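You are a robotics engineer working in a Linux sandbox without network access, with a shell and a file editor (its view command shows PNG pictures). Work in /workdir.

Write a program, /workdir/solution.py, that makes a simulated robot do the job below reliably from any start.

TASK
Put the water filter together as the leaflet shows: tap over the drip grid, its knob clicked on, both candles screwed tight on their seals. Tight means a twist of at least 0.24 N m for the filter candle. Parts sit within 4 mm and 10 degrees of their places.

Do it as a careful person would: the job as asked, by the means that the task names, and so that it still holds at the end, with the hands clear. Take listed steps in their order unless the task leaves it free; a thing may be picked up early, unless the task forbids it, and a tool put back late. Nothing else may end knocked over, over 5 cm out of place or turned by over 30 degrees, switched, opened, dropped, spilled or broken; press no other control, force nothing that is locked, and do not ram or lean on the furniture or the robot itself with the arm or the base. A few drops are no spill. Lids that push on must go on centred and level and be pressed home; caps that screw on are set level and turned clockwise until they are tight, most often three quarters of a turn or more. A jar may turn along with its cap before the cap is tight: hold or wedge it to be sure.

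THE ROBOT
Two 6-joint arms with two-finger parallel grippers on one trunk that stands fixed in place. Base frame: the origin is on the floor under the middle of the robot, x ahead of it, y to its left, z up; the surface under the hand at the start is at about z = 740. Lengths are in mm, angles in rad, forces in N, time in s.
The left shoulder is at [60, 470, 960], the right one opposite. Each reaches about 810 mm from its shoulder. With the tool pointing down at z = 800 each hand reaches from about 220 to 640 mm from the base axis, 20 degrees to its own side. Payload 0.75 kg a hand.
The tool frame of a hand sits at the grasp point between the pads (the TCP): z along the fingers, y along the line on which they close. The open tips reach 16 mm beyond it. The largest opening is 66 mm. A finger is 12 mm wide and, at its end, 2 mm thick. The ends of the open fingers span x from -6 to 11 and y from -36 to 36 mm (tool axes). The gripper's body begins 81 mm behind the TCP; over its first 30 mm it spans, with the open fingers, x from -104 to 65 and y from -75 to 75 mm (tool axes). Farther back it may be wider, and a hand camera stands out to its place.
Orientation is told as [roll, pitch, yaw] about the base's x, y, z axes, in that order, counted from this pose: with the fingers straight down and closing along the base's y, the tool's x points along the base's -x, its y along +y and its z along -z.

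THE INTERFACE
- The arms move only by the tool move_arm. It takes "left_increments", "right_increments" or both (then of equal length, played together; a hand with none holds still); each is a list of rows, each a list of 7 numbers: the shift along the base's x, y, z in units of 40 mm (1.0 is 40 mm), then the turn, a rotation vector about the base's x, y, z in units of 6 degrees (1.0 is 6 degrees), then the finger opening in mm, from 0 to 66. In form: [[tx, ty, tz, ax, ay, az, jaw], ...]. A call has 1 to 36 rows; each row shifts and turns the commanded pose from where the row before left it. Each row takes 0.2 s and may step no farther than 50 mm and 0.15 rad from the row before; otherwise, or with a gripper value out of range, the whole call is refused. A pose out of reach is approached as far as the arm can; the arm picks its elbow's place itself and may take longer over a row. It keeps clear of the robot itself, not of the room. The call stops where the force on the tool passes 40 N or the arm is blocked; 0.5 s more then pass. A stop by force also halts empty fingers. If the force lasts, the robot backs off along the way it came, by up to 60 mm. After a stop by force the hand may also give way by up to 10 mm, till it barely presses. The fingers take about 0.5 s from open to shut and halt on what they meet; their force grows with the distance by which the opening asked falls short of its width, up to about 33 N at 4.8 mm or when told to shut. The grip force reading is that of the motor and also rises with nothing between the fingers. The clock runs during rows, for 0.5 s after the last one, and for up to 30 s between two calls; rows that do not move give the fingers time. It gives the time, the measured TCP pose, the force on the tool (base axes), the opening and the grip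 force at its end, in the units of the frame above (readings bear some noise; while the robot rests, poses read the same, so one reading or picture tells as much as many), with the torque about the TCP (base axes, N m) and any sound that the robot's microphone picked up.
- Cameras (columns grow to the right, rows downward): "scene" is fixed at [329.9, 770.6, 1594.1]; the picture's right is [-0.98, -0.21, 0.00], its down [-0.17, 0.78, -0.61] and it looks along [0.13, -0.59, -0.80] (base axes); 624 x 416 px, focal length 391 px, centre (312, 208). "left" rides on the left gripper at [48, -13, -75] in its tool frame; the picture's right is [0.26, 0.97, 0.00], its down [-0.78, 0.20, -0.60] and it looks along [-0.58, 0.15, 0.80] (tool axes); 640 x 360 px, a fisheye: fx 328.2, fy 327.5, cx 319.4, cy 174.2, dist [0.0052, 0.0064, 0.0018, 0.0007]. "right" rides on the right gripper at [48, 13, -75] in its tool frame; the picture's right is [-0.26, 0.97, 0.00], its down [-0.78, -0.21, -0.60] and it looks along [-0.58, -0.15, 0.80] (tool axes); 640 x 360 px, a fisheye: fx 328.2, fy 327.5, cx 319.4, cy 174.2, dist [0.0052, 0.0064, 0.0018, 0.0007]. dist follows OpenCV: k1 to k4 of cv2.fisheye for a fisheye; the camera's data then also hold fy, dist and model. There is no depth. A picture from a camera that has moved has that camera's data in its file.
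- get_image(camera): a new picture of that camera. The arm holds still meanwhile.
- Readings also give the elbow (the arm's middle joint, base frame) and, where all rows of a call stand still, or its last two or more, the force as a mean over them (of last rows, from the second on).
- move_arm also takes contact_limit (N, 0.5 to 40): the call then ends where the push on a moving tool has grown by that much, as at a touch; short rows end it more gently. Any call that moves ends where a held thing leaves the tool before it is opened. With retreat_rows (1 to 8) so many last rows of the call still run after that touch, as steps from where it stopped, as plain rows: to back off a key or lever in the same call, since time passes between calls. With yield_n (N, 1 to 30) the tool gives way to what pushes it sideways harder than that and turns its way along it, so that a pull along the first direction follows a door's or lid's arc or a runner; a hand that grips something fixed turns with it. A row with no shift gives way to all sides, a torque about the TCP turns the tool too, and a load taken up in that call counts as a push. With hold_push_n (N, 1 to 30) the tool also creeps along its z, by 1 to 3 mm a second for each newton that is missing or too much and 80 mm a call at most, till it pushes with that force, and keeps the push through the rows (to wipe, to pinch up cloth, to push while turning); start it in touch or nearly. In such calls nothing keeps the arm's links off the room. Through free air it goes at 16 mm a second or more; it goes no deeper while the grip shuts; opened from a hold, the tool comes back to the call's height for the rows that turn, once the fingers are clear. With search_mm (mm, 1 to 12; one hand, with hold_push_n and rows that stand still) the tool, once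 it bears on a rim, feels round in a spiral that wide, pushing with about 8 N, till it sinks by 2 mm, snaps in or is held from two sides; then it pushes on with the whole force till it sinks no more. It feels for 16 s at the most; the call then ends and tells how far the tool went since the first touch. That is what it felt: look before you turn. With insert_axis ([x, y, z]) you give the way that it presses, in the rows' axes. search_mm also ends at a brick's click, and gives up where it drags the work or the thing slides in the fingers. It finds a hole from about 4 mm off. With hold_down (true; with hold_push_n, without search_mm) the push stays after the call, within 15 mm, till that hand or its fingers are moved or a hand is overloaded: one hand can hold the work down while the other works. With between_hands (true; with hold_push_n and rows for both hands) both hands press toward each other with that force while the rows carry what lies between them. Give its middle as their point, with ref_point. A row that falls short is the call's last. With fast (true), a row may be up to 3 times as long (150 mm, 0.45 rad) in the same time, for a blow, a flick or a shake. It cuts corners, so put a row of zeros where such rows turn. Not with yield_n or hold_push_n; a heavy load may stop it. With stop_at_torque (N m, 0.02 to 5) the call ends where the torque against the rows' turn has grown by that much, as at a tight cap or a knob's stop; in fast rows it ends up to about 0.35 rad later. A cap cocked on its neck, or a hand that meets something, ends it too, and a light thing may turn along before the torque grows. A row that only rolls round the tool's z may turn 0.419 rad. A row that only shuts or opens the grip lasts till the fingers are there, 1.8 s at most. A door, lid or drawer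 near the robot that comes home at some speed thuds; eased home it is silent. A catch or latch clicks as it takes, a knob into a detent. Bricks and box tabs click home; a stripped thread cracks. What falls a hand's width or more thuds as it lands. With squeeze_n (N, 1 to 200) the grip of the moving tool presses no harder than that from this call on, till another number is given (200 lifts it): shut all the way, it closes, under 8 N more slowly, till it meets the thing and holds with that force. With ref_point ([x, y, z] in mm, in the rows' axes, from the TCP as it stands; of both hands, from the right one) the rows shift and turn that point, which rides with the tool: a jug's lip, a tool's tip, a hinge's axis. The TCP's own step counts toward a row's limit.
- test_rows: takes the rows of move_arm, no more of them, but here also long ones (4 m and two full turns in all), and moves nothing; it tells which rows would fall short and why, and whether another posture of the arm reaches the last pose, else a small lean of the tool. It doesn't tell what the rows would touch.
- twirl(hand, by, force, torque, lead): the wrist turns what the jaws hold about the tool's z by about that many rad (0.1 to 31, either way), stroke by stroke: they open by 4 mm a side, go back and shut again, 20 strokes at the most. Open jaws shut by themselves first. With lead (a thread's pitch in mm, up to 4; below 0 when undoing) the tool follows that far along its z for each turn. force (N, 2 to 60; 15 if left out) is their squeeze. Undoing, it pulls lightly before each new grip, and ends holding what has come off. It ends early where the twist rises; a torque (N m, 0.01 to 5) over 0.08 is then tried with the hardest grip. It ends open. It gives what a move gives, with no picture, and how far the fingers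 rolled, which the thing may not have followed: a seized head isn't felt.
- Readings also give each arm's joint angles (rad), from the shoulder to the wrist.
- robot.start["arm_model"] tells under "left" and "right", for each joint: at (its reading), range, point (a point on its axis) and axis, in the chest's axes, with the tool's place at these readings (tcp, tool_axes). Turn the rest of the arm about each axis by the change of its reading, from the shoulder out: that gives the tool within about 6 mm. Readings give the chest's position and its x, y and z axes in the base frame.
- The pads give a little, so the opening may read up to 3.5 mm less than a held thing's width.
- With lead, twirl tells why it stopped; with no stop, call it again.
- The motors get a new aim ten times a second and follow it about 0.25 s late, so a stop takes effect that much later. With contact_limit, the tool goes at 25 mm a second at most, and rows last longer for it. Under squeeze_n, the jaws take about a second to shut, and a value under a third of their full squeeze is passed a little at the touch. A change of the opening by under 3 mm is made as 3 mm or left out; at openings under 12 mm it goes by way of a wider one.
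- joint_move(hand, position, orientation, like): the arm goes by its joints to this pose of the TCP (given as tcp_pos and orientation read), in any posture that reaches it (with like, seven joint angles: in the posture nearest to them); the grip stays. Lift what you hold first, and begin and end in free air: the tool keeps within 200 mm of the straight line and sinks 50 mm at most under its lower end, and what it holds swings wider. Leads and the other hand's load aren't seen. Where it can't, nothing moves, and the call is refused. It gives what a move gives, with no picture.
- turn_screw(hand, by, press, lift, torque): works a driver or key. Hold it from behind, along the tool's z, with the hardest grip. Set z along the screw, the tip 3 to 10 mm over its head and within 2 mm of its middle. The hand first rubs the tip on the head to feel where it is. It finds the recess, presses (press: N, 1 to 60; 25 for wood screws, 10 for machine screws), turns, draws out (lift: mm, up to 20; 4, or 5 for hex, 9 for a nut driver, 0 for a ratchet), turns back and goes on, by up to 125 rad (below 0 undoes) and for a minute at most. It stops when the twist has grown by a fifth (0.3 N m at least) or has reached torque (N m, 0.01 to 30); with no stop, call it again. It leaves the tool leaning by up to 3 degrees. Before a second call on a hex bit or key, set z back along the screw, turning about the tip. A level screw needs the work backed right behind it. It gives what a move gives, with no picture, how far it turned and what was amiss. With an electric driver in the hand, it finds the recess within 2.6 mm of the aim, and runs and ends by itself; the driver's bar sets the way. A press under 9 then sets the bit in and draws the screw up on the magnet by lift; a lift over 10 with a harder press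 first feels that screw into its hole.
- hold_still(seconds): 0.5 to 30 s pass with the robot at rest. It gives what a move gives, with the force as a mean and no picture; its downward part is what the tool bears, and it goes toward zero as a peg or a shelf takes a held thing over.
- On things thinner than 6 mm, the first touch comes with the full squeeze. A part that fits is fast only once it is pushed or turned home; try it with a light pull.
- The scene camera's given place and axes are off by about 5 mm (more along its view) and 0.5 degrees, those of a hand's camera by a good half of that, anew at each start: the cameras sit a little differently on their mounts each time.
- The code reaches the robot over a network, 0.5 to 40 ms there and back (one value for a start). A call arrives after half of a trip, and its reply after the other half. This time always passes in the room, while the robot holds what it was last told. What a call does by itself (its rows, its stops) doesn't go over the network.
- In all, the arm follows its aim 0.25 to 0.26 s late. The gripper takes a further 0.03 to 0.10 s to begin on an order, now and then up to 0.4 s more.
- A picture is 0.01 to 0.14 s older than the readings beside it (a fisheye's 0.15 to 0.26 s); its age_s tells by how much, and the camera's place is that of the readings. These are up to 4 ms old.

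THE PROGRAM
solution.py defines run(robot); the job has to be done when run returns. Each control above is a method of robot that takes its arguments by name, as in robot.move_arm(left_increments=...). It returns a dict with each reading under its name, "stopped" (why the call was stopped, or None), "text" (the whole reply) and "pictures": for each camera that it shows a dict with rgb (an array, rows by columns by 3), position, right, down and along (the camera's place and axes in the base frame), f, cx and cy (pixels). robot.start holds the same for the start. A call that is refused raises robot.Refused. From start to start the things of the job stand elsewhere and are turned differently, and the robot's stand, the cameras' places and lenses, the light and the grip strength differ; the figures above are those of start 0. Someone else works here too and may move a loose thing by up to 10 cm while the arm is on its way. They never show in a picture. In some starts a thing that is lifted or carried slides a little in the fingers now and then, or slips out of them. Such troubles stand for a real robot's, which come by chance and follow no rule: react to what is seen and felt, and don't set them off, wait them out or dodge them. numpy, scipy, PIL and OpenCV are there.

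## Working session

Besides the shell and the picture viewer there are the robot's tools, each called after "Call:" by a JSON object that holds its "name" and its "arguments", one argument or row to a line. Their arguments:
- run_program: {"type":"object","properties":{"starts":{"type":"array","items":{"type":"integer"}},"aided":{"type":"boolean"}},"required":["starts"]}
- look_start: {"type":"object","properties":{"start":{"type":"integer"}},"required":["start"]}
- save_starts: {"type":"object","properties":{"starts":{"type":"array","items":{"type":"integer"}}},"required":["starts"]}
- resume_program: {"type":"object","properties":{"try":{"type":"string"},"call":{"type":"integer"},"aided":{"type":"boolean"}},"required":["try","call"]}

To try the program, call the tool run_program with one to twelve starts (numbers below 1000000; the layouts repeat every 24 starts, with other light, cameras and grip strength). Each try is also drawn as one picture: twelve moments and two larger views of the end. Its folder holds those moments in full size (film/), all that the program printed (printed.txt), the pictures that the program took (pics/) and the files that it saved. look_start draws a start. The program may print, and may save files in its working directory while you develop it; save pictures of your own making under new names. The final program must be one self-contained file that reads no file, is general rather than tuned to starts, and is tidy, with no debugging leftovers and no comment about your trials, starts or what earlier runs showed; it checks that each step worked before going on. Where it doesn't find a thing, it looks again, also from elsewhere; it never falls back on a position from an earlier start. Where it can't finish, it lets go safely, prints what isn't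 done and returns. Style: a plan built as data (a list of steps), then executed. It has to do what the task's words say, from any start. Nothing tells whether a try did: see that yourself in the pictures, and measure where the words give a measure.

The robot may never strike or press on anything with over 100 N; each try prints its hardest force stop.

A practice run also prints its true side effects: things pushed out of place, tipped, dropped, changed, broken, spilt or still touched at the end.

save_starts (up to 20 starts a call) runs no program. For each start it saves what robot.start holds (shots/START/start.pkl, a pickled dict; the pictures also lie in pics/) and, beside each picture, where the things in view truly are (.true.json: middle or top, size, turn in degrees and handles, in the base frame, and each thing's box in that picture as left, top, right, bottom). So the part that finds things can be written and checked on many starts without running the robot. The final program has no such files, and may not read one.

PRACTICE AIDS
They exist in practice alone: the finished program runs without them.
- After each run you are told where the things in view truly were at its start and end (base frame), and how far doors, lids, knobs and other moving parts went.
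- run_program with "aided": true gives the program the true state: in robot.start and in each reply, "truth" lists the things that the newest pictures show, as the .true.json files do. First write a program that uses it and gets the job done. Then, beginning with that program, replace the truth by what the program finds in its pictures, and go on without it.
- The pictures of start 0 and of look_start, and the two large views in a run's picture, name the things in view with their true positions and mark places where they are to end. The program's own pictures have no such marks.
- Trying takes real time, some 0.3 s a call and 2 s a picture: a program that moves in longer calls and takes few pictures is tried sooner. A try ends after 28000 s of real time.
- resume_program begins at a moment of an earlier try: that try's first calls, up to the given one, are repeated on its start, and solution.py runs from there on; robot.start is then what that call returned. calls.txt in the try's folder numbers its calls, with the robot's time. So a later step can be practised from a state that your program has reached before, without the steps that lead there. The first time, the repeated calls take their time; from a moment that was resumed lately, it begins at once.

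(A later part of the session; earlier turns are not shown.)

```bash
cd /workdir; cat src/e_world.py; sed -n 195,310p runs/037_start2027/dev.txt | cut -c1-220 | head -70
```

```text
# ---------------------------------------------------------------- what is believed about arms, cameras and parts

def carried(lever):
    """Maps the shift and turn of a frame to those of a point that rides on it at this lever."""
    M = np.eye(6)
    M[:3, 3:] = np.cross(np.eye(3), lever).T
    return M


def twice(R):
    return np.kron(np.eye(2), R)


def spread(sideways, upward, tilt, spin):
    return np.diag(np.array([sideways, sideways, upward, tilt, tilt, spin], float) ** 2)


class Belief:
    """Named poses and vectors with the joint covariance of their errors: an extended Kalman filter."""

    def __init__(self):
        self.value, self.index, self.cov = {}, {}, np.zeros((0, 0))

    def rows(self, name):
        return np.eye(len(self.cov))[self.index[name]]

    def set(self, name, value, noise, source=None):
        """Gives an entry a new value, whose error is the noise plus source times the errors so far."""
        if name not in self.index:
            self.index[name] = slice(len(self.cov), len(self.cov) + len(noise))
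            self.cov = np.pad(self.cov, (0, len(noise)))
        F = np.eye(len(self.cov))
        F[self.index[name]] = 0 if source is None else np.pad(source, ((0, 0), (0, len(F) - source.shape[1])))
        self.cov = F @ self.cov @ F.T
        self.cov[self.index[name], self.index[name]] += noise
        self.value[name] = value

    def shifted(self, dx):
        steps = {name: dx[i] for name, i in self.index.items()}
        return {name: v.moved(steps[name][:3], steps[name][3:]) if isinstance(v, Pose) else v + steps[name]
                for name, v in self.value.items()}

    def gain(self, G, information):
        return np.linalg.solve(np.eye(len(G)) + G @ self.cov @ G.T @ information, G @ self.cov).T

    def update(self, G, information, pull):
        """Takes in a measurement of G times the errors, given as information matrix and information vector."""
        K = self.gain(G, information)
        self.value = self.shifted(K @ pull)
        self.cov = self.cov - K @ information @ G @ self.cov
        self.cov = (self.cov + self.cov.T) / 2

    def observe(self, G, residual, sigma):
        information = np.diag(np.broadcast_to(1 / np.square(sigma), len(G)))
        self.update(G, information, information @ residual)


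Term = namedtuple("Term", "edges A G offsets strengths contrast aside")
# samples: how much of a part's edges is in view. match: the share of them that is found. aside: how many of those
# belong to its tray, tap or studs, which alone tell the way it faces.
Sighting = namedtuple("Sighting", "samples match aside")
UNSEEN = Sighting(0, 0.0, 0)
PLAY = 0.0013
MODEL_ERROR = spread(0.2, 0.4, 0.003, 0.004)


def edge_term(view, bodies, index, G, cov, span=None):
    """The edges of bodies[index] as equations in its pose before the camera, whose error is G times that of cov."""
    e, (shape, pose) = edges_of(view, bodies, index), bodies[index]
    if len(e.uv) < 6:
        return None
    points = pose.out(e.points)
    g = twist_jacobian(view, view.pose.into(points), e.normal)[:, :3] @ view.pose.R.T
    A = np.hstack([g, np.cross(points - pose.p, g)])
    if span is None:
        span = int(np.clip(3 * np.sqrt(((A @ (G @ cov @ G.T)) * A).sum(1).max()) + 3, 4, 45))
    contrast = np.minimum(np.linalg.norm(np.log((e.outside + 10) / (e.inside + 10)), axis=1) / 0.6, 1) ** 2
    aside = np.array([any(solid.at) for solid in shape])[e.source[:, 0].astype(int)]
    return Term(e, A, G, *peaks(view, e, span, 3 + span // 12), contrast, aside)


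def edge_equations(term, shift, sigma):
    """Information and pull of a part's edges on its pose before the camera, shifted so far; and how it is seen."""
    r, w = likeliest(term.offsets, term.strengths, term.A @ shift, sigma)
    match = (w * term.contrast).sum() / (term.contrast.sum() + 1e-9)
    if w[term.aside].sum() < max(6, 0.3 * term.aside.sum()):
        w = w * ~term.aside
    weighted = term.A.T * w / (3 * sigma ** 2)
    soften = np.linalg.inv(np.eye(6) + weighted @ term.A @ MODEL_ERROR)
    return (soften @ weighted @ term.A, soften @ weighted @ (r + term.A @ shift),
            Sighting(term.contrast.sum(), match, w[term.aside].sum()))


def best_shift(term, cov):
    """The pose error that fits a part's edges best, sought from many starts within what its covariance allows."""
    values, vectors = np.linalg.eigh(cov)
    root = vectors * np.sqrt(np.maximum(values, 0))
    B = term.A @ root
    blur = np.linalg.norm(B, axis=1)
    u = np.random.default_rng(0).normal(size=(48 if blur.max() > 2 else 6, 6)) * 1.3
    u[0] = 0
    for sigma in np.repeat(np.geomspace(np.maximum(0.8, 0.4 * blur), 0.8, 4), 3, axis=0):
        r, w = likeliest(term.offsets, term.strengths, u @ B.T, sigma[:, None])
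        weighted = B.T * w[:, None] / sigma ** 2
        u = u + np.linalg.solve(weighted @ B + np.eye(6), weighted @ r[..., None] - u[..., None])[..., 0]
    return root @ u[((w * (0.2 + term.contrast)).sum(1) - 0.5 * (u * u).sum(1)).argmax()]


class World(Belief):
    """The true places of the tools, the cameras and the parts, as far as readings and pictures tell them."""

    def __init__(self, robot, arms):
        super().__init__()
        self.robot, self.arms = robot, arms
        self.holder, self.stated_mount = {}, {}
        self.set("scene", View(robot.start["pictures"]["scene"]).pose, spread(5, 7, 0.009, 0.009))
        for hand, arm in arms.items():
            offsets, flex = [0.015, 0.01, 0.01, 0.045, 0.035, 0.045], [0.004] * 6
            backlash = -np.array([0.4, 1.2, 1.5, 0.8, 1.3, 0.6]) / 1000
            self.set((hand, "joints"), np.r_[np.zeros(12), backlash], np.diag(np.r_[offsets, flex, [0.0007] * 6] ** 2))
            self.set((hand, "play"), np.zeros(6), PLAY ** 2 * np.eye(6))
            self.set((hand, "shift"), np.zeros(3), np.diag([64.0, 64.0, 16.0]))
            self.set((hand, "mount"), nominal_mount(SIDES[hand]), spread(2.5, 2.5, 0.0035, 0.0035))
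            self.observe(self.frame(hand)[1][:3], np.zeros(3), 4.0)
            self.stated_mount[hand] = arm.reading.inv() @ View(robot.start["pictures"][hand]).pose

    # ---- frames

    def joint_error(self, hand, q, sense):
        features = np.hstack([np.eye(6), np.diag(gravity_levers(q)), np.diag(sense)])
        return features @ self.value[hand, "joints"] + self.value[hand, "play"], features

    def links(self, hand, q):
        """The true chain of an arm at the readings q."""
        c = chain(hand, q + self.joint_error(hand, q, self.arms[hand].sense)[0])
        return c._replace(tool=c.tool.moved(self.value[hand, "shift"]))

    def readings_for(self, hand, tool):
        """The joint readings at which the tool truly has this pose."""
        q, arm = joints_for(hand, tool.moved(-self.value[hand, "shift"])), self.arms[hand]
        way = q - self.joint_error(hand, q, arm.sense)[0] - arm.q
        return q - self.joint_error(hand, q, np.where(np.abs(way) > 0.004, np.sign(way), arm.sense))[0]

    def frame(self, name):
        """The pose of a tool, camera or part in the room, and how it depends on the errors."""
        if name in SIDES:
            arm = self.arms[name]
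            c, features = self.links(name, arm.q), self.joint_error(name, arm.q, arm.sense)[1]
            G = c.jacobian @ (features @ self.rows((name, "joints")) + self.rows((name, "play")))
            G[:3] += self.rows((name, "shift"))
            return c.tool, G
        hand = name[0] if isinstance(name, tuple) else self.holder.get(name)
        if hand is None:
            return self.value[name], self.rows(name)
        tool, G = self.frame(hand)
        return tool @ self.value[name], carried(tool.R @ self.value[name].p) @ G + twice(tool.R) @ self.rows(name)

    def pose(self, name):
        if name in SIDES:
            return self.links(name, self.arms[name].q).tool
        return self.pose(self.holder[name]) @ self.value[name] if self.holder.get(name) else self.value[name]

    @property
    def parts(self):
        return list(self.holder)

    def held_by(self, hand):
        return next((part for part, holder in self.holder.items() if holder == hand), None)

    # ---- changes

    def put(self, part, pose, noise, on=None):
        """The part now stands at this pose; on names the part or tool from which its place and tilt were reckoned."""
        source = None
        if on is not None:
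            base, G = self.frame(on)
            source = np.diag([1, 1, 1, 1, 1, 0]) @ carried(pose.p - base.p) @ G
        self.holder[part] = None
        self.set(part, pose, noise, source)

    def put_down(self, part, pose, doubt, floor=0.0):
        """The part now rests below this pose, on the table or on a floor so far above it."""
        lie = ON_ITS_SIDE.get(kind_of(part), UPRIGHT) if toppled(pose) else UPRIGHT
        unevenness = 2.0 if floor else 0.8 if lie.tilt else 0.2
        self.put(part, resting(lie, pose.out(lie.bulk * UP), pose.R, floor),
                 spread(doubt, unevenness, unevenness ** 2 / 100, doubt / 70))

    def forget(self, parts):
        self.holder = {part: hand for part, hand in self.holder.items() if part not in parts}

    def hold(self, part, hand, pose_in_tool):
        self.holder[part] = hand
        self.set(part, pose_in_tool, np.zeros((6, 6)))

    def loosen(self, name, noise):
        """Adds doubt to a pose; a held part turns about the point between the pads."""
        M = carried(self.value[name].p) if self.holder.get(name) else np.eye(6)
        self.cov[self.index[name], self.index[name]] += M @ noise @ M.T

    def loosen_together(self, parts, noise):
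        """Adds a doubt that these parts share, as if they turned about the first of them."""
        S = np.zeros((len(self.cov), 6))
        for part in parts:
            S[self.index[part]] = carried(self.value[part].p - self.value[parts[0]].p)
        self.cov += S @ noise @ S.T

    def age_play(self):
        for hand, arm in self.arms.items():
            kept, arm.travelled = np.exp(-arm.travelled / 0.25), 0.0
            self.set((hand, "play"), kept * self.value[hand, "play"], (1 - kept ** 2) * PLAY ** 2 * np.eye(6),
                     kept * self.rows((hand, "play")))

    # ---- pictures

    def take(self, camera):
        """A new picture; that of a hand's camera also tells where its arm has come to rest."""
        picture = self.robot.get_image(camera=camera)["pictures"][camera]
        view = View(picture, (camera, "mount") if camera in SIDES else camera)
        if camera in SIDES:
            self.arms[camera].stand_at(view.pose @ self.stated_mount[camera].inv(), self.arms[camera].q)
        self.age_play()
        return view

    def hide_robot(self, view):
        view.pose, view.free = self.frame(view.camera)[0], np.ones_like(view.free)
        for hand, arm in self.arms.items():
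            c, hulls = self.links(hand, arm.q), finger_hulls(arm.width)
            own = view.camera == (hand, "mount")
            hulls = [c.tool.out(hull) for hull in (hulls if own else hulls + PALM_HULLS)]
            limbs = [(c.shoulder, c.elbow, 70), (c.elbow, c.wrist, 45), (c.wrist, c.tool.out([0, 0, -110]), 45)]
            blank_out(view, hulls + ([] if own else [limb_hull(*limb) for limb in limbs]), 4)

    def term(self, view, part, span=None):
        view.pose, camera_errors = self.frame(view.camera)
        pose, G = self.frame(part)
        bodies = [(SHAPES[kind_of(p)], self.pose(p)) for p in self.parts]
        return edge_term(view, bodies, self.parts.index(part), G - carried(pose.p - view.pose.p) @ camera_errors, self.cov, span)

    def swing_camera(self, view):
        """Finds the turn of a hand's camera at which all parts together fit best, while it is still far off."""
        terms = [(t.edges, self.pose(p)) for p in self.parts if (t := self.term(view, p, 4))]
        if not terms:
            return
        score = cv2.dilate(np.vstack([responses(view, e, 45)[0] for e, _ in terms]), np.ones((1, 3)))
        J = np.vstack([twist_jacobian(view, view.pose.into(p.out(e.points)), e.normal)[:, 3:] for e, p in terms])
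        score, J = score[::1 + len(J) // 500], J[::1 + len(J) // 500]
        fine, coarse = np.arange(-0.1, 0.101, 0.005), np.arange(-0.075, 0.076, 0.015)
        turns = np.stack(np.meshgrid(fine, fine, coarse), -1).reshape(-1, 3)
        totals = [score[np.arange(len(J)), np.clip(np.round(w @ J.T).astype(int) + 45, 0, 90)].sum(1)
                  for w in np.array_split(turns, 8)]
        best, G = -view.pose.R @ turns[np.concatenate(totals).argmax()], self.frame(view.camera)[1]
        self.observe(G, np.r_[0, 0, 0, best], np.array([6, 6, 6, 0.012, 0.012, 0.012]))

    def fit(self, view):
        """Corrects the belief by a picture, and tells how well each part was seen where it is now believed to be."""
        self.hide_robot(view)
        prior_value, prior_cov = dict(self.value), self.cov
        G = self.frame(view.camera)[1][3:]
        if view.camera != "scene" and np.trace(G @ self.cov @ G.T) > 0.02 ** 2:
            self.swing_camera(view)
        worth = {p: t.contrast.sum() for p in self.parts if (t := self.term(view, p, 4))}
        seen, trusted = {}, []
        for part in sorted(worth, key=worth.get, reverse=True):
            term = self.term(view, part)
            if term:
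                information, pull, seen[part] = edge_equations(term, best_shift(term, term.G @ self.cov @ term.G.T), 0.8)
                if seen[part].match > 0.3:
                    self.update(term.G, information, pull)
                    trusted.append(part)
        for sigma in (1.2, 0.7):
            terms = {p: t for p in trusted if (t := self.term(view, p, 4))}
            dx = np.zeros(len(self.cov))
            for name, v in prior_value.items():
                dx[self.index[name]] = v.to(self.value[name]) if isinstance(v, Pose) else self.value[name] - v
            self.value, self.cov = dict(prior_value), prior_cov
            if not terms:
                break
            G, shifts = np.vstack([t.G for t in terms.values()]), np.zeros((len(terms), 6))
            for _ in range(4):
                equations = [edge_equations(t, shift, sigma) for t, shift in zip(terms.values(), shifts)]
                information = block_diag(*[e[0] for e in equations])
                pull = np.concatenate([e[1] for e in equations]) + information @ G @ dx
                shifts = (G @ (self.gain(G, information) @ pull - dx)).reshape(-1, 6)
            self.update(G, information, pull)
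            seen.update({p: e[2] for p, e in zip(terms, equations)})
        view.pose = self.frame(view.camera)[0]
        return seen

    def measure_mount(self, hand, view):
        """Finds how a hand's camera sits, from its picture of the fingers; tells whether they were clear enough."""
        mount, fit = fit_mount(view, nominal_mount(SIDES[hand]), self.arms[hand].width)
        if fit > 0.7:
            self.observe(self.rows((hand, "mount")), self.value[hand, "mount"].to(mount),
                         np.array([0.3, 0.3, 0.5, 0.0025, 0.0025, 0.0025]))
        return fit > 0.7
 613 #184   mv l 5 [539 234 846] err [-0.8  0.8 -0.5] [ 0 -3  7 -2 -6  4] F [-6  2 -1] w 21.1  
 616 #186   mv l 4 [539 235 869] err [ 1.7  0.3 -3.2] [ 0  9 -5 -4 -4  0] F [-5  2 -8] w 3.3  
 618 #187   look63 left [-0.2 -0.2 -0.1] [ 0.  1. -2.] stand:98/0.73 m0.0 e3.9,-0.4,0.3 y0.3; tap tank*:87/0.46 m1.2 e5.2,1.1,0.6 y0.4
 623 #188    TEXT move_arm stopped in row 18 (left hand): the held thing left the tool; the commanded pose is now the measured one
 623 #188   mv l 29 [ 290 -140  939] err [181.7 170.7  10.8] [-426 -208  335  124  -80 -295] F [-4  2 -1] w 0.0  stopped in row 18 (left hand): the held thing left the tool; the comma
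 623 #188 PRINT Trouble in 'set the tap tank on the stand, its tap over the grid': the left hand was stopped in row 18 (left hand): the held thing left the tool; the commanded pose is now the measured one
 623 #188 EMPTY_HANDS
 629 #192   mv l 9 [ 471   31 1019] err [ -3.9   1.5 -18.3] [ 1 14 26  6  1  7] F [ 3 -3 -1] w 9.9  
 633 #193   mv l 27 [ 196  696 1008] err [ -3.1   0.7 -10.9] [-26  15  23  20 -23 -16] F [-3 -2 -2] w 9.9  
 636 #196   look64 s [-0.   0.1 -0.1] [-0. -0. -0.] tap tank:114/0.18/a8 m0.0 e70.5,-54.7,-14.0 y6.9 t0.0/8; stand:100/0.62/a12 m0.0 e3.9,-0.4,0.3 y0.3; grid:11/0.71 m0.0 e4.2,-1.1,0.1
 636 #196 SEEK ['tap tank']
 636 #196    TRUE tap tank [466.0, 107.0, 813.0] -84.0 8 [738.0, 888.0]
 640 #197   mv l 24 [452 124 994] err [-0.3  1.3  2.8] [ -1 -11   9  -2  -4  -3] F [-11   9  -5] w 66.0  
 642 #198   look65 left [0.4 0.1 0. ] [-1. -0.  2.] stand:124/0.69/a27 m0.0 e3.9,-0.4,0.3 y0.3; grid:19/0.70 m0.1 e4.3,-1.0,0.1
 644 #199   look66 s [-0.  0.  0.] [ 0. -0.  0.] stand:16/0.63 m0.0 e3.9,-0.4,0.3 y0.3
 646 #199 SEARCH 0 2 2s ['tap tank'] 
 650 #200   mv l 12 [256 304 993] err [ 2.  -1.1 -0.5] [-3 10 -8  1  1 -4] F [ 1 -2  0] w 66.0  
 652 #201   look67 left [-0.2 -0.2  0.3] [-2. -0.  0.] stand:68/0.66 m0.0 e3.9,-0.4,0.3 y0.3
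 655 #202   look68 s [-0.  0. -0.] [-0. -0.  0.] 
 658 #202 SEARCH 0 4 4s ['tap tank'] 
 663 #203   mv l 12 [488 402 994] err [ 0.8 -1.2  0.8] [ 1  2 -6  2  3  2] F [ 5 -1  1] w 66.0  
 666 #204   look69 left [-0.3  0.2 -0.6] [1. 3. 0.] 
 668 #205   look70 s [-0.  0.  0.] [-0. -0.  0.] 
 673 #205 SEARCH 0 6 5s ['tap tank'] 
 679 #206   mv l 13 [239 517 993] err [-0.8 -0.1  0.8] [-2 -4  0  2  3  2] F [-3  0  0] w 66.0  
 681 #207   look71 left [-0.3  0.3 -0.3] [-0.  4.  2.] 
 684 #208   look72 s [-0.  0. -0.] [-0. -0.  0.] stand:88/0.59/a9 m0.0 e4.0,-0.4,0.3 y0.3; grid:11/0.71 m0.0 e4.3,-1.0,0.1
 690 #208 SEARCH 0 7 6s ['tap tank'] 
 695 #209   mv l 11 [ 198  697 1009] err [ 2.4  1.8 -2.7] [ 2 14 -3  2 -7  7] F [5 9 2] w 66.0  
 699 #211   mv r 16 [271 -88 990] err [-0.3 -1.5  1.3] [-1 -7  5  1  0 -1] F [ 0 -3 -1] w 66.0  
 704 #212   look73 right [ 0.1 -0.4  0.5] [ 2.  0. -2.] stand:268/0.55/a8 m0.1 e4.0,-0.3,0.4 y0.3
 706 #213   look74 s [-0.   0.  -0.1] [-0. -0. -0.] stand:100/0.61/a12 m0.0 e4.0,-0.3,0.4 y0.3; grid:11/0.70 m0.0 e4.3,-1.0,0.1
 710 #213 SEARCH 0 7 3s ['tap tank'] 
 714 #214   mv r 12 [ 475 -196  989] err [ 1.   1.  -0.3] [ 1  5 -7 -2  1  0] F [ 0 -1 -1] w 66.0  
 717 #215   look75 right [ 0.3 -0.2 -0.5] [-1. -0. -0.] stand:138/0.51 m0.1 e4.0,-0.3,0.4 y0.3
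 720 #216   look76 s [-0.  0. -0.] [-0. -0. -0.] stand:100/0.62/a12 m0.0 e4.1,-0.4,0.4 y0.3; grid:11/0.65 m0.0 e4.3,-1.0,0.1
 723 #216 SEARCH 0 7 3s ['tap tank'] 
 728 #217   mv r 14 [ 235 -387  991] err [-0.8 -0.9  0.9] [ 1 -9  3 -3  0  2] F [-4  1  0] w 66.0  
 732 #218   look77 right [ 0.4 -0.1  0.2] [-2. -0.  2.] stand:142/0.66/a30 m0.1 e4.0,-0.3,0.4 y0.2; grid:20/0.71 m0.0 e4.3,-1.0,0.1
 734 #219   look78 s [-0.  0. -0.] [-0. -0. -0.] stand:100/0.62/a12 m0.0 e4.0,-0.3,0.4 y0.2; grid:11/0.71 m0.0 e4.3,-1.0,0.1
 737 #219 SEARCH 0 7 4s ['tap tank'] 
 741 #220   mv r 9 [ 324 -472 1011] err [ 1.1 -0.7 -2.3] [-2 11 -2 -1  0  0] F [4 0 0] w 66.0  
 745 #222   mv l 20 [ 339  202 1006] err [-0.6 -0.9  0.3] [ 3  1 -3  0  3  1] F [ 0  0 -2] w 66.0  
 748 #223   look79 left [ 0.2  0.5 -0.2] [2. 1. 2.] 
 750 #224   look80 s [-0.1  0.   0. ] [ 0. -0.  0.] stand:16/0.71 m0.0 e4.0,-0.3,0.4 y0.2
 754 #224 SEARCH 0 7 4s ['tap tank'] 
 759 #225   mv l 12 [538 313 994] err [0.7 0.6 2.9] [ -1   0 -10  -2   8   3] F [ 9 -5  5] w 66.0  
 762 #226   look81 left [-0.3  0.7 -0.7] [2. 4. 1.] 
 763 #227   look82 s [-0.  0. -0.] [-0. -0.  0.] stand:15/0.51 m0.0 e4.0,-0.3,0.4 y0.2
 767 #227 SEARCH 0 7 4s ['tap tank'] 
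 773 #228   mv l 13 [301 469 994] err [-0.9  0.8 -1.5] [-5 -3  7  2 -5 -9] F [2 1 2] w 66.0  
 775 #229   look83 left [-0.3 -0.  -0.8] [0. 3. 0.] 
 778 #230   look84 s [-0.  0. -0.] [-0. -0.  0.] stand:44/0.57 m0.0 e4.1,-0.3,0.4 y0.2
 781 #230 SEARCH 0 7 3s ['tap tank'] 
 786 #231   mv l 12 [ 197  697 1010] err [ 0.2  1.  -3.3] [-4  9  3  3 -7  0] F [ 0  1 -2] w 66.0  
 791 #233   mv r 16 [271 -88 990] err [1.5 0.4 0.9] [-2  3 -8 -1  5  0] F [4 8 4] w 66.0  
 794 #234   look85 right [ 0.2 -0.3  0.6] [ 2. -1.  0.] stand:258/0.54 m0.1 e4.0,-0.3,0.4 y0.2
 796 #235   look86 s [-0.  0. -0.] [-0. -0. -0.] stand:100/0.61/a12 m0.0 e4.0,-0.3,0.4 y0.2; grid:11/0.70 m0.0 e4.3,-1.1,0.1
 800 #235 SEARCH 0 7 4s ['tap tank'] 
 805 #236   mv r 13 [ 498 -238  989] err [-0.3 -0.4  1.6] [ 1 -6  4 -4 -2 -3] F [-6 -3 -4] w 66.0  
 807 #237   look87 right [ 0.2 -0.4 -0.6] [-1.  1. -0.] stand:132/0.63 m0.0 e4.1,-0.3,0.4 y0.3
 809 #238   look88 s [ 0.  0. -0.] [-0. -0. -0.] stand:100/0.62/a12 m0.0 e4.1,-0.3,0.4 y0.3; grid:11/0.71 m0.0 e4.3,-1.1,0.1
 814 #238 SEARCH 0 7 5s ['tap tank'] 
 819 #239   mv r 14 [ 258 -429  991] err [-0.7  0.1  1. ] [ 4 -5  0 -3  3  4] F [-2  1  1] w 66.0  
 822 #240   look89 right [ 0.2 -0.1  0. ] [-0.  1.  1.] stand:202/0.65 m0.1 e4.1,-0.2,0.5 y0.3
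 824 #241   look90 s [-0.  0. -0.] [-0. -0. -0.] stand:100/0.62/a13 m0.0 e4.1,-0.2,0.5 y0.3; grid:11/0.65 m0.0 e4.3,-1.0,0.1
 829 #241 SEARCH 0 7 5s ['tap tank'] 
 835 #242   mv r 10 [ 324 -473 1011] err [ 0.4 -0.3 -1.9] [-3  9 -1  2  1  2] F [-2 -1 -5] w 66.0  
 839 #244   mv l 16 [272 325 993] err [-0.2  0.6  0.8] [-1 -4  1 -1  0  3] F [-2  2 -1] w 66.0  
 843 #245   look91 left [ 0.1 -0.2  0.2] [-3. -2. -0.] stand:112/0.71 m0.0 e4.1,-0.2,0.5 y0.3
```

```bash
cd /workdir; cat src/g_plan.py src/g_room.py
```

```text
# ---------------------------------------------------------------- grasps and free ways

class Trouble(Exception):
    """Something did not go as it should."""


# radius: 0 round the part's axis, else astride its rim. height: of the pinch over the foot. inset: of the pinch from
# the fingertips. width: of what is pinched. lean: the most that the fingers may lean. weight: of the part (N).
Pinch = namedtuple("Pinch", "radius height inset width lean weight squeeze", defaults=(200,))
PINCHES = {
    "stand": Pinch(92.7, 66.0, 4.0, 4, 0.80, 0.0),
    "grid": Pinch(0, 14.0, 4.5, 60, 0.55, 0.3),
    "tap tank": Pinch(86.7, 106.0, 11.0, 3, 0.66, 3.0),
    "knob": Pinch(0, 10.0, 6.5, 26, 0.55, 0.1),
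    "cage": Pinch(0, 54.0, 11.0, 14, 0.66, 0.8),
    "dish": Pinch(86.2, 23.5, 8.0, 7, 0.66, 1.2),
    "cartridge": Pinch(0, 47.0, 6.0, 54, 0.66, 0.5),
    "candle tank": Pinch(86.7, 84.0, 11.0, 3, 0.66, 2.8),
    "seal": Pinch(0, 5.5, 3.5, 34, 0.40, 0.05, 4),
    "candle": Pinch(0, 56.0, 6.0, 50, 0.55, 1.6),
    "lid": Pinch(0, 34.0, 10.0, 28, 0.66, 1.2),
}
HULLS = {kind: hull_points(kind) for kind in SHAPES}
PALM = np.array([(x, y, -81) for x in np.linspace(-45, 65, 7) for y in np.linspace(-75, 75, 9)]
                + [(x, y, z) for x in (-115, -95, -75, -55) for y in (-35, -12, 12, 35) for z in (-78, -120)]
                + [(x, y, -130) for x in (-45, 10, 65) for y in (-75, -25, 25, 75)]
                + [(x, y, -70) for x in (40, 60) for y in (-22, 0, 22)], float)
FINGER = np.vstack([np.linspace(FINGER_HULLS[0][i], FINGER_HULLS[0][j], 7) for i, j in ((1, 3), (2, 5))]
                   + [FINGER_HULLS[2][1::4], [(26, 18, -50), (0, 16, -38), (-28, 7, -57), (18, 33, -70), (-6, 21, -70)]])
FOREARM = 42.0
EASY_REACH, FULL_REACH = 568.0, 592.0
ABOVE_LOOSE_PARTS = TABLE + 140

Grasp = namedtuple("Grasp", "hand bearing side lean")
Move = namedtuple("Move", "cost grasp target")
NO_MOVE = Move(np.inf, None, None)
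LEANS = (0, 0.13, -0.13, 0.26, -0.26, 0.39, 0.52, 0.65, 0.78)
RIGHTING_SLANTS, TURNING_SLANTS = (0.8, 0.6), (0, 0.3, -0.3, -0.55)


def hand_points(opening):
    return np.vstack([*on_fingers(FINGER, opening), PALM])


def forearm_points(links):
    return np.vstack([np.linspace(links.elbow, links.wrist, 9), links.tool.out([0, 0, -160])])


def gap_for(kind):
    """The opening with which the fingers go to a part."""
    return min(66.0, PINCHES[kind].width + 18.0)


def loose_for(kind):
    """The opening with which they let it go."""
    return min(66.0, PINCHES[kind].width + 8.0)


def tool_on(kind, pose, grasp):
    """The tool's pose for a grasp of a part that stands at pose; bearing counts in the room."""
    pinch = PINCHES[kind]
    R = tool_axes(grasp.bearing + grasp.side * np.pi / 2, grasp.lean)
    point = pose.out(pinch.radius * level(grasp.bearing - pose.yaw) + pinch.height * UP)
    return Pose(point - R @ [2.5, 0, 16 - pinch.inset], R)


def effort(hand, tool):
    """How awkward a tool pose is for an arm; infinite where it cannot be had."""
    q = joints_for(hand, tool)
    if not within_range(q):
        return np.inf
    return (max(0, 0.95 - q[2]) * 3.5) ** 2 + (max(0, 0.7 - q[4]) * 4) ** 2 + (q[3] / 1.5) ** 2 + (q[5] / 2.4) ** 2


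def stances(hand, kind, pose, lean, offset, lift):
    """Effort, grasp and tool pose for each way to hold a part at this pose, and so much higher, with this lean."""
    found = []
    for side, k in product((-1, 1) if PINCHES[kind].radius else (1,), range(24)):
        grasp = Grasp(hand, k * np.pi / 12 + offset, side, lean)
        tool = tool_on(kind, pose, grasp)
        cost = effort(hand, tool.up(lift))
        if cost < np.inf and (cost := max(cost, effort(hand, tool))) < np.inf:
            found.append((cost, grasp, tool))
    return found


def drawn_in(hand, tool, reach=FULL_REACH):
    """The tool pose, brought towards the shoulder until the wrist is within this reach."""
    w = wrist_from_shoulder(hand, tool)
    excess = np.hypot(w[0], w[1]) - np.sqrt(max(reach ** 2 - w[2] ** 2, 200 ** 2))
    return tool.moved(-max(excess, 0) * level(bearing(w)))


def line(a, b, step=12.0):
    d = a.to(b)
    n = int(max(np.linalg.norm(d[:3]), 200 * np.linalg.norm(d[3:])) / step) + 2
    return [a.moved(t * d[:3], t * d[3:]) for t in np.linspace(0, 1, n)]


def climb(hand, tool, height, swing, reach):
    """Poses that lead up to a height, within reach; once well up, they swing round the shoulder by so much."""
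    shoulder, poses = Pose(shoulder_of(hand)), [tool]
    rise, reach = max(0.0, height - tool.p[2]), np.clip(np.linalg.norm(wrist_from_shoulder(hand, tool)), reach, FULL_REACH)
    for h in np.linspace(0, rise, int(rise / 12) + 2)[1:]:
        swung = shoulder @ Pose(R=about_z(swing * ramp(h, 30, 130))) @ shoulder.inv()
        poses.append(drawn_in(hand, swung @ tool.up(h), reach))
    return poses


def paced(hand, path, step):
    """Joint angles along a path, spaced for a gentle start and a gentle end."""
    tools = [chain(hand, q).tool for q in path]
    strides = [a.to(b) for a, b in zip(tools, tools[1:])]
    way = np.r_[0, np.cumsum([max(np.linalg.norm(d[:3]), 180 * np.linalg.norm(d[3:]), 1e-6) for d in strides])]
    stops = [0.0]
    while stops[-1] < way[-1]:
        stops.append(stops[-1] + min(step, 5 + stops[-1], 2.5 + 0.4 * (way[-1] - stops[-1])))
    return list(np.array([np.interp(stops[1:], way, column) for column in np.array(path).T]).T)


class Space:
    """Distances between a hand, with what it holds, and everything else."""

    def __init__(self, world):
        self.world = world

    def arm_points(self, hand, q, opening):
        c = self.world.links(hand, q)
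        return np.vstack([c.tool.out(hand_points(opening))[::3], forearm_points(c)])

    def clearance(self, hand, tools, opening, load=None, skip=(), places=None):
        """The least gap at these tool poses. load is a kind and its pose in the tool; places replaces the parts'."""
        local = hand_points(opening)
        gap = min(40.0, min(tool.out(local[2 * len(FINGER):])[:, 2].min() for tool in tools) - TABLE)
        if load:
            local = np.vstack([local, load[1].out(HULLS[load[0]])])
        bodies = [(np.vstack([tool.out(local) for tool in tools]), 0),
                  (np.vstack([forearm_points(chain(hand, joints_for(hand, tool))) for tool in tools]), FOREARM)]
        if places is None:
            places = {p: self.world.pose(p) for p in self.world.parts if self.world.holder[p] != hand}
        for part, pose in places.items():
            for points, girth in bodies if part not in skip else ():
                kind, q, within = kind_of(part), pose.into(points), gap + girth
                near = (q[:, 2] < HEIGHT[kind] + within) & (np.hypot(q[:, 0], q[:, 1]) < EXTENT[kind] + within)
                if near.any():
                    gap = min(gap, distance_to(kind, q[near]).min() - girth)
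        return gap

    def gap_to_other_arm(self, hand, qs):
        other = self.world.arms[other_than(hand)]
        theirs = cKDTree(self.arm_points(other.hand, other.q, other.width))
        return min(theirs.query(self.arm_points(hand, q, 40))[0].min() for q in qs) - 45

    def route(self, hand, goal):
        """Legs of joint angles that lead to the goal: straight there, or up, across and down.

        A load is kept low; an empty hand passes above all loose parts where it can.
        """
        world, arm = self.world, self.world.arms[hand]
        part, start = world.held_by(hand), world.pose(hand)
        load, opening = part and (kind_of(part), world.value[part]), max(arm.width, arm.jaw)
        if not within_range(world.readings_for(hand, goal) * 0.995 + [0, 0, 0.03, 0, 0, 0]):
            raise Trouble("a pose is out of reach")
        wanted = min(16, self.clearance(hand, [start], opening, load) - 1, self.clearance(hand, [goal], opening, load) - 1)
        (low, high), routes = sorted([start.p[2], goal.p[2]]), []
        heights = [low - 1, high] + [low + h for h in (25, 50, 85, 120, 160, 200, 250, 300, 350, 400) if low + h < 1200]
        if not part and np.linalg.norm(start.p[:2] - goal.p[:2]) > 60:
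            heights.sort(key=lambda h: max(h, low) < ABOVE_LOOSE_PARTS)
        manners = [(0, EASY_REACH)] + [(swing, FULL_REACH) for swing in (0, 0.2, -0.2, 0.4, -0.4)]
        for (swing, reach), height in product(manners, heights):
            up, down = (climb(hand, end, height, swing * (end.p[2] < low + 60), reach) for end in (start, goal))
            a, b = up[-1], down[-1]
            qa, qb = world.readings_for(hand, a), world.readings_for(hand, b)
            legs = [[world.readings_for(hand, t) for t in up],
                    list(np.linspace(qa, qb, int(np.abs(qb - qa).max() / 0.04 + np.linalg.norm(a.p - b.p) / 30) + 2)),
                    [world.readings_for(hand, t) for t in down[::-1]]]
            across = [world.links(hand, q).tool for q in legs[1]]
            ends = self.clearance(hand, up + down, opening, load) - wanted
            far = np.linalg.norm(a.p[:2] - b.p[:2]) > 60
            middle = self.clearance(hand, across, opening, load) - (16 if far else wanted)
            floor = min(t.out(load[1].out(HULLS[load[0]]) if load else [[0, 0, 16]])[:, 2].min() for t in across) - TABLE
            margin = min(ends, middle, floor - (15 if far else 8), self.gap_to_other_arm(hand, sum(legs, [])[::2]))
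            routes.append((margin, [leg for leg in legs if np.abs(leg[-1] - leg[0]).max() > 0.002]))
            if margin >= 0:
                break
        margin, legs = max(routes, key=lambda r: r[0])
        if margin < -12:
            raise Trouble("there is no free way")
        return legs

    def outlook(self, hand, point, distance, heading=None):
        """A tool pose in free air from which the hand's camera shows this point above the fingers."""
        mount, options = self.world.value[hand, "mount"], []
        sight = mount.out(distance * unit(np.array([0, -0.22, 1])))
        for k, lean in product(range(24), (-0.4, -0.2, 0, 0.2, 0.4, 0.6)):
            R = tool_axes(k * np.pi / 12, lean)
            tool = Pose(point - R @ sight, R)
            away = 0 if heading is None else wrap(k * np.pi / 12 - heading) ** 2
            options.append((effort(hand, tool) + 3 * lean ** 2 + away, tool))
        for cost, tool in sorted(options, key=lambda o: o[0]):
            if cost < np.inf and self.clearance(hand, [tool], 66) > 25:
                return tool
        return None

    def cramp(self, hand, part, tool, opening, places):
        """A cost for how near the open hand comes to other things on its way down to this pose."""
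        last, way = (self.clearance(hand, [tool.up(h) for h in heights], opening, skip=[part], places=places)
                     for heights in ((0,), (10, 25, 45)))
        return np.inf if min(last, way) < 1.5 else (max(0, 14 - min(last + 6, way)) / 7) ** 2

    def best_move(self, part, source, target, turns=None, places=None, lift=35, most_lean=0.7):
        """The cheapest way to take a part at source and set it at target.

        turns lists the turns about the upright that the part may be given; None allows any.
        """
        kind, options = kind_of(part), []
        for hand, lean in product(SIDES, [a for a in LEANS if abs(a) <= min(most_lean, PINCHES[kind].lean)]):
            takes = stances(hand, kind, source, lean, 0, 35)
            for angle in turns or [0] if takes else ():
                for (c1, g1, t1), (c2, g2, t2) in product(takes, stances(hand, kind, target, lean, angle, lift)):
                    twist = abs(wrap(g2.bearing - g1.bearing - angle))
                    if g1.side == g2.side and (turns is None or twist < 0.01):
                        blind = bool(PINCHES[kind].radius) and g1.side != SIDES[hand]
                        options.append((c1 + c2 + 4 * lean ** 2 + 0.1 * twist + blind, g1, t1, g2, t2))
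        best, cramps = NO_MOVE, {}
        for cost, g1, t1, g2, t2 in sorted(options, key=lambda o: o[0]):
            if cost >= best.cost:
                break
            for end, g, t, opening in ((0, g1, t1, gap_for(kind)), (1, g2, t2, loose_for(kind))):
                if cost < best.cost:
                    if (end, g) not in cramps:
                        cramps[end, g] = self.cramp(g.hand, part, t, opening, places)
                    cost += cramps[end, g]
            if cost < best.cost:
                best = Move(cost, g1, Pose(target.p, about_z(source.yaw + g2.bearing - g1.bearing)))
        return best

    def grasp_of_toppled(self, part, pose, slants):
        """The cheapest way to take a toppled part by its head, the fingers slanting so far towards its foot."""
        kind, options = kind_of(part), [NO_MOVE]
        for hand, slant, way in product(SIDES, slants, (1, -1)):
            grasp = Grasp(hand, bearing(-pose.R[:, 2]) - way * np.pi / 2, 1, way * slant)
            tool = tool_on(kind, pose, grasp)
            cost = max(effort(hand, tool), effort(hand, tool.up(35))) + abs(slant - slants[0])
            if cost < HANDY:
                options.append(Move(cost + self.cramp(hand, None, tool, gap_for(kind), None), grasp, pose))
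        return min(options, key=lambda move: move.cost).grasp


def other_than(hand):
    return "left" if hand == "right" else "right"


# ---------------------------------------------------------------- room on the table

# on: the part that takes it. at: its foot in that part's frame. entry: how far above its seat the two first meet.
# drop: how far above its seat it is let go. push: with which it is seated (N). stir: the radius of the circles in
# which it feels its way in. lean: the most that the fingers may lean there. yaws: the ways it may face, counted from
# the tray (None: any). rest: how far above its seat it stays until it is screwed down.
Seat = namedtuple("Seat", "on at entry drop push stir lean yaws rest", defaults=(None, 0.0))
SEATS = {
    "grid": Seat("stand", (TAP, 0, 5.8), 9, 3, 0.0, 0, 0.4),
    "tap tank": Seat("stand", (0, 0, 61.8), 10, 0, 2.0, 3.0, 0.7, (0,)),
    "knob": Seat("tap tank", (TAP, 0, 48.0), 10, 0, 1.5, 2.5, 0.4),
    "cage": Seat("tap tank", (0, 0, 11.8), 22, 1, 0.0, 0, 0.3),
    "dish": Seat("tap tank", (0, 0, 110.0), 8, 0, 2.0, 4.0, 0.7),
    "cartridge": Seat("dish", (0, 0, -28.0), 44, 9, 0.5, 1.8, 0.7),
    "candle tank": Seat("dish", (0, 0, 23.5), 8, 0, 2.0, 4.0, 0.6, (-np.pi / 2, np.pi / 2)),
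    "seal 1": Seat("candle tank", (STUD, 0, 11.7), 30, 14, 0.0, 0, 0.2),
    "seal 2": Seat("candle tank", (-STUD, 0, 11.7), 30, 14, 0.0, 0, 0.2),
    "candle 1": Seat("candle tank", (STUD, 0, 21.0), 21, 9.2, 3.0, 0, 0.2, rest=9.2),
    "candle 2": Seat("candle tank", (-STUD, 0, 21.0), 21, 9.2, 3.0, 0, 0.2, rest=9.2),
    "lid": Seat("candle tank", (0, 0, 85.2), 10, 0, 2.0, 4.0, 0.4),
}
FLOORS = {"stand": 59.0, "tap tank": 4.0, "dish": 12.3, "candle tank": 11.0}
BUILDER = "right"
BUILDING_REACH = 462.0
FARTHEST_PLACE = 690.0
HANDY = 6.0


class Room:
    """Plans where things must stand so that the stand can be drawn within reach of both hands and built upon."""

    def __init__(self, world, space):
        self.world, self.space, self.table = world, space, None
        self.fitted, self.drawn, self.came_from = [], False, {}

    def loose(self):
        return [part for part in SEATS if part not in self.fitted]

    def vessels(self):
        """The stand and the vessels that are stacked on it, from the bottom up."""
        return [part for part in FLOORS if part == "stand" or part in self.fitted]

    def stack_on(self, base):
        """A part with all that has been fitted on it."""
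        return [base] + [p for part in self.fitted if SEATS[part].on == base for p in self.stack_on(part)]

    def work_spot(self):
        """Where the stand is well on the table, and the top of the finished filter is within the builder's reach."""
        stand, shoulder = self.world.pose("stand"), shoulder_of(BUILDER)
        x = np.clip(self.table.front + 88, 375, 420)
        y = shoulder[1] - SIDES[BUILDER] * np.sqrt(BUILDING_REACH ** 2 - (x - shoulder[0]) ** 2)
        return stand if self.drawn else Pose([x, y, TABLE], stand.R)

    def next_pull(self):
        """A pinch at the leading point of the stand's lip, and how far towards the work spot that hand can draw it."""
        stand = self.world.pose("stand")
        way = self.work_spot().p - stand.p
        grasps = [Grasp(hand, bearing(way), side, lean) for hand, side, lean in product(SIDES, (-1, 1), LEANS)]
        for share in (1.0, 0.85, 0.7, 0.5, 0.3):
            ends = [end.up(z) for end in (stand, stand.moved(share * way)) for z in (0, 30)]
            cost, grasp = min((max(effort(g.hand, tool_on("stand", end, g)) for end in ends) + 4 * g.lean ** 2, g)
                              for g in grasps)
            if cost < HANDY - 1.5:
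                return grasp, ends[-1].p
        raise Trouble("the stand is out of reach")

    def lane(self):
        """The discs that the stand and its tray will pass over, with their margins."""
        ways = [self.work_spot()] if self.drawn else line(self.world.pose("stand"), self.work_spot(), 25)
        return [(middle, radius + (15 if radius > 50 else 25)) for pose in ways for middle, radius in discs("stand", pose)]

    def places_when(self, part):
        """Where everything will be once it is this part's turn, and its seat then."""
        places = {p: self.world.pose(p) for p in self.world.parts}
        if part != "grid":
            places["stand"] = self.work_spot()
        for name, seat in SEATS.items():
            pose = Pose(places[seat.on].out(seat.at), places["stand"].R @ about_z((seat.yaws or [0])[0]))
            if name == part:
                return places, pose
            if name not in self.fitted or not self.drawn:
                places[name] = pose

    def way_to_seat(self, part, source, moving=()):
        places, target = self.places_when(part)
        places = {p: pose for p, pose in places.items() if p not in moving or list(SEATS).index(p) < list(SEATS).index(part)}
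        seat = SEATS[part]
        turns = seat.yaws and [wrap(places["stand"].yaw + yaw - source.yaw) for yaw in seat.yaws]
        return self.space.best_move(part, source, target.up(seat.drop), turns, places, seat.entry - seat.drop + 8, seat.lean)

    def in_lane(self, part):
        lane = self.lane()
        return any(gaps_to(middle, lane) < radius for middle, radius in discs(part, self.world.pose(part)))

    def misplaced(self):
        """The loose parts that are in the stand's way, or out of reach for their step; the large ones first."""
        parts = [p for p in self.loose() if self.in_lane(p)]
        parts += [p for p in self.loose() if p not in parts and self.way_to_seat(p, self.world.pose(p), parts).cost > HANDY]
        return sorted(parts, key=lambda p: (p == "lid") - 2 * (RADIUS[kind_of(p)] > 50) - RADIUS[kind_of(p)] / 100)

    def free_points(self, part, taken, least):
        """Points on the table where the part has room, and how much."""
        radius = EXTENT[kind_of(part)]
        edge = 22 + 0.8 * radius
        x, y = np.meshgrid(np.arange(self.table.front + edge, FARTHEST_PLACE, 15),
                           np.arange(self.table.right + edge, self.table.left - edge, 15))
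        points = np.column_stack([x.ravel(), y.ravel()])
        room = gaps_to(points, taken) - radius
        return points[room > least], room[room > least]

    def covered(self, parts):
        return [disc for p in parts for disc in discs(p, self.world.pose(p))]

    def place_for(self, part, moving, reserved, handy):
        """A place out of the stand's way; if handy, one from which the part can be fitted.

        It also tells whether one of the parts that are moving is still there.
        """
        world, source = self.world, self.world.pose(part)
        others = [p for p in world.parts if p != part]
        taken = self.covered([p for p in others if p not in moving]) + reserved + [(m, r - 15) for m, r in self.lane()]
        points, room = self.free_points(part, taken, 20)
        users = [other_than(BUILDER) if part in ("tap tank", "dish", "knob") else BUILDER] if handy else SIDES
        reach = np.min([np.linalg.norm(points - shoulder_of(h)[:2], axis=1) for h in users], 0) - PINCHES[kind_of(part)].radius
        beside = np.linalg.norm(points - self.work_spot().p[:2], axis=1)
        blocked = gaps_to(points, self.covered(others)) - EXTENT[kind_of(part)] < 20
        cost = (np.maximum(reach - (560 if RADIUS[kind_of(part)] < 50 else 590), 0) / 25 + np.maximum(300 - reach, 0) / 40
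                + np.maximum(205 - beside, 0) / 15 + np.maximum(45 - room, 0) / 12 + blocked
                + np.linalg.norm(points - source.p[:2], axis=1) / 150)
        for _ in range(12 if len(points) else 0):
            i = cost.argmin()
            place = Pose([*points[i], TABLE], source.R)
            if cost[i] < np.inf and (not handy or self.way_to_seat(part, place, moving).cost < HANDY - 1):
                return place, blocked[i]
            cost[np.linalg.norm(points - points[i], axis=1) < 35] = np.inf
        return None, True

    def move_to(self, part, place):
        """The move that takes a part to a place, or else to where the other hand can take it over."""
        source = self.world.pose(part)
        move = lambda a, b: self.space.best_move(part, a, b, [0] if part in ("tap tank", "candle tank") else None)
        direct = move(source, place)
        if direct.cost < HANDY:
            return direct
        points, room = self.free_points(part, self.covered([p for p in self.world.parts if p != part]), 15)
        reach = np.max([np.linalg.norm(points - shoulder_of(h)[:2], axis=1) for h in SIDES], axis=0)
        for i in np.argsort(reach + 2 * np.maximum(35 - room, 0))[:40:4]:
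            first = move(source, Pose([*points[i], TABLE]))
            if first.cost < HANDY and move(first.target, place).cost < HANDY:
                return first
        return direct

    def next_move(self, parts):
        """The first of these parts that can be shifted now, and its move; at the least, one out of the stand's way."""
        for handy, group in ((True, parts), (False, [p for p in parts if self.in_lane(p)])):
            reserved = []
            for k, part in enumerate(group):
                place, blocked = self.place_for(part, group[k + 1:], reserved, handy)
                move = NO_MOVE if blocked else self.move_to(part, place)
                if move.grasp:
                    return part, move
                reserved += discs(part, place) if place else []
        return None, NO_MOVE

    def spare_place(self, part):
        """The nearest free place on the table at which a held part can be set down.

        A part that is held crosswise is laid on its side, turned so that it can be righted from there.
        """
        world, hand, source = self.world, self.world.holder[part], self.world.pose(part)
        lie = ON_ITS_SIDE[kind_of(part)] if world.value[part].R[2, 2] > -0.4 else UPRIGHT
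        standing = [p for p in world.parts if not world.holder[p]]
        points = self.free_points(part, self.covered(standing), 20 + lie.bulk / 2)[0]
        points = points[np.argsort(np.linalg.norm(points - self.came_from.get(part, source.p)[:2], axis=1))]
        for point, angle in product(points[::2], sorted(np.linspace(-3, 3, 11), key=abs)):
            place = resting(lie, point, about_z(angle) @ source.R)
            tool = place @ world.value[part].inv()
            if (max(effort(hand, tool), effort(hand, tool.up(30))) < HANDY - 2
                    and self.space.cramp(hand, part, tool, loose_for(kind_of(part)), None) < 2
                    and (lie == UPRIGHT or self.space.grasp_of_toppled(part, place, RIGHTING_SLANTS[:1]))):
                return place
        raise Trouble(f"there is no place for the {part}")
```

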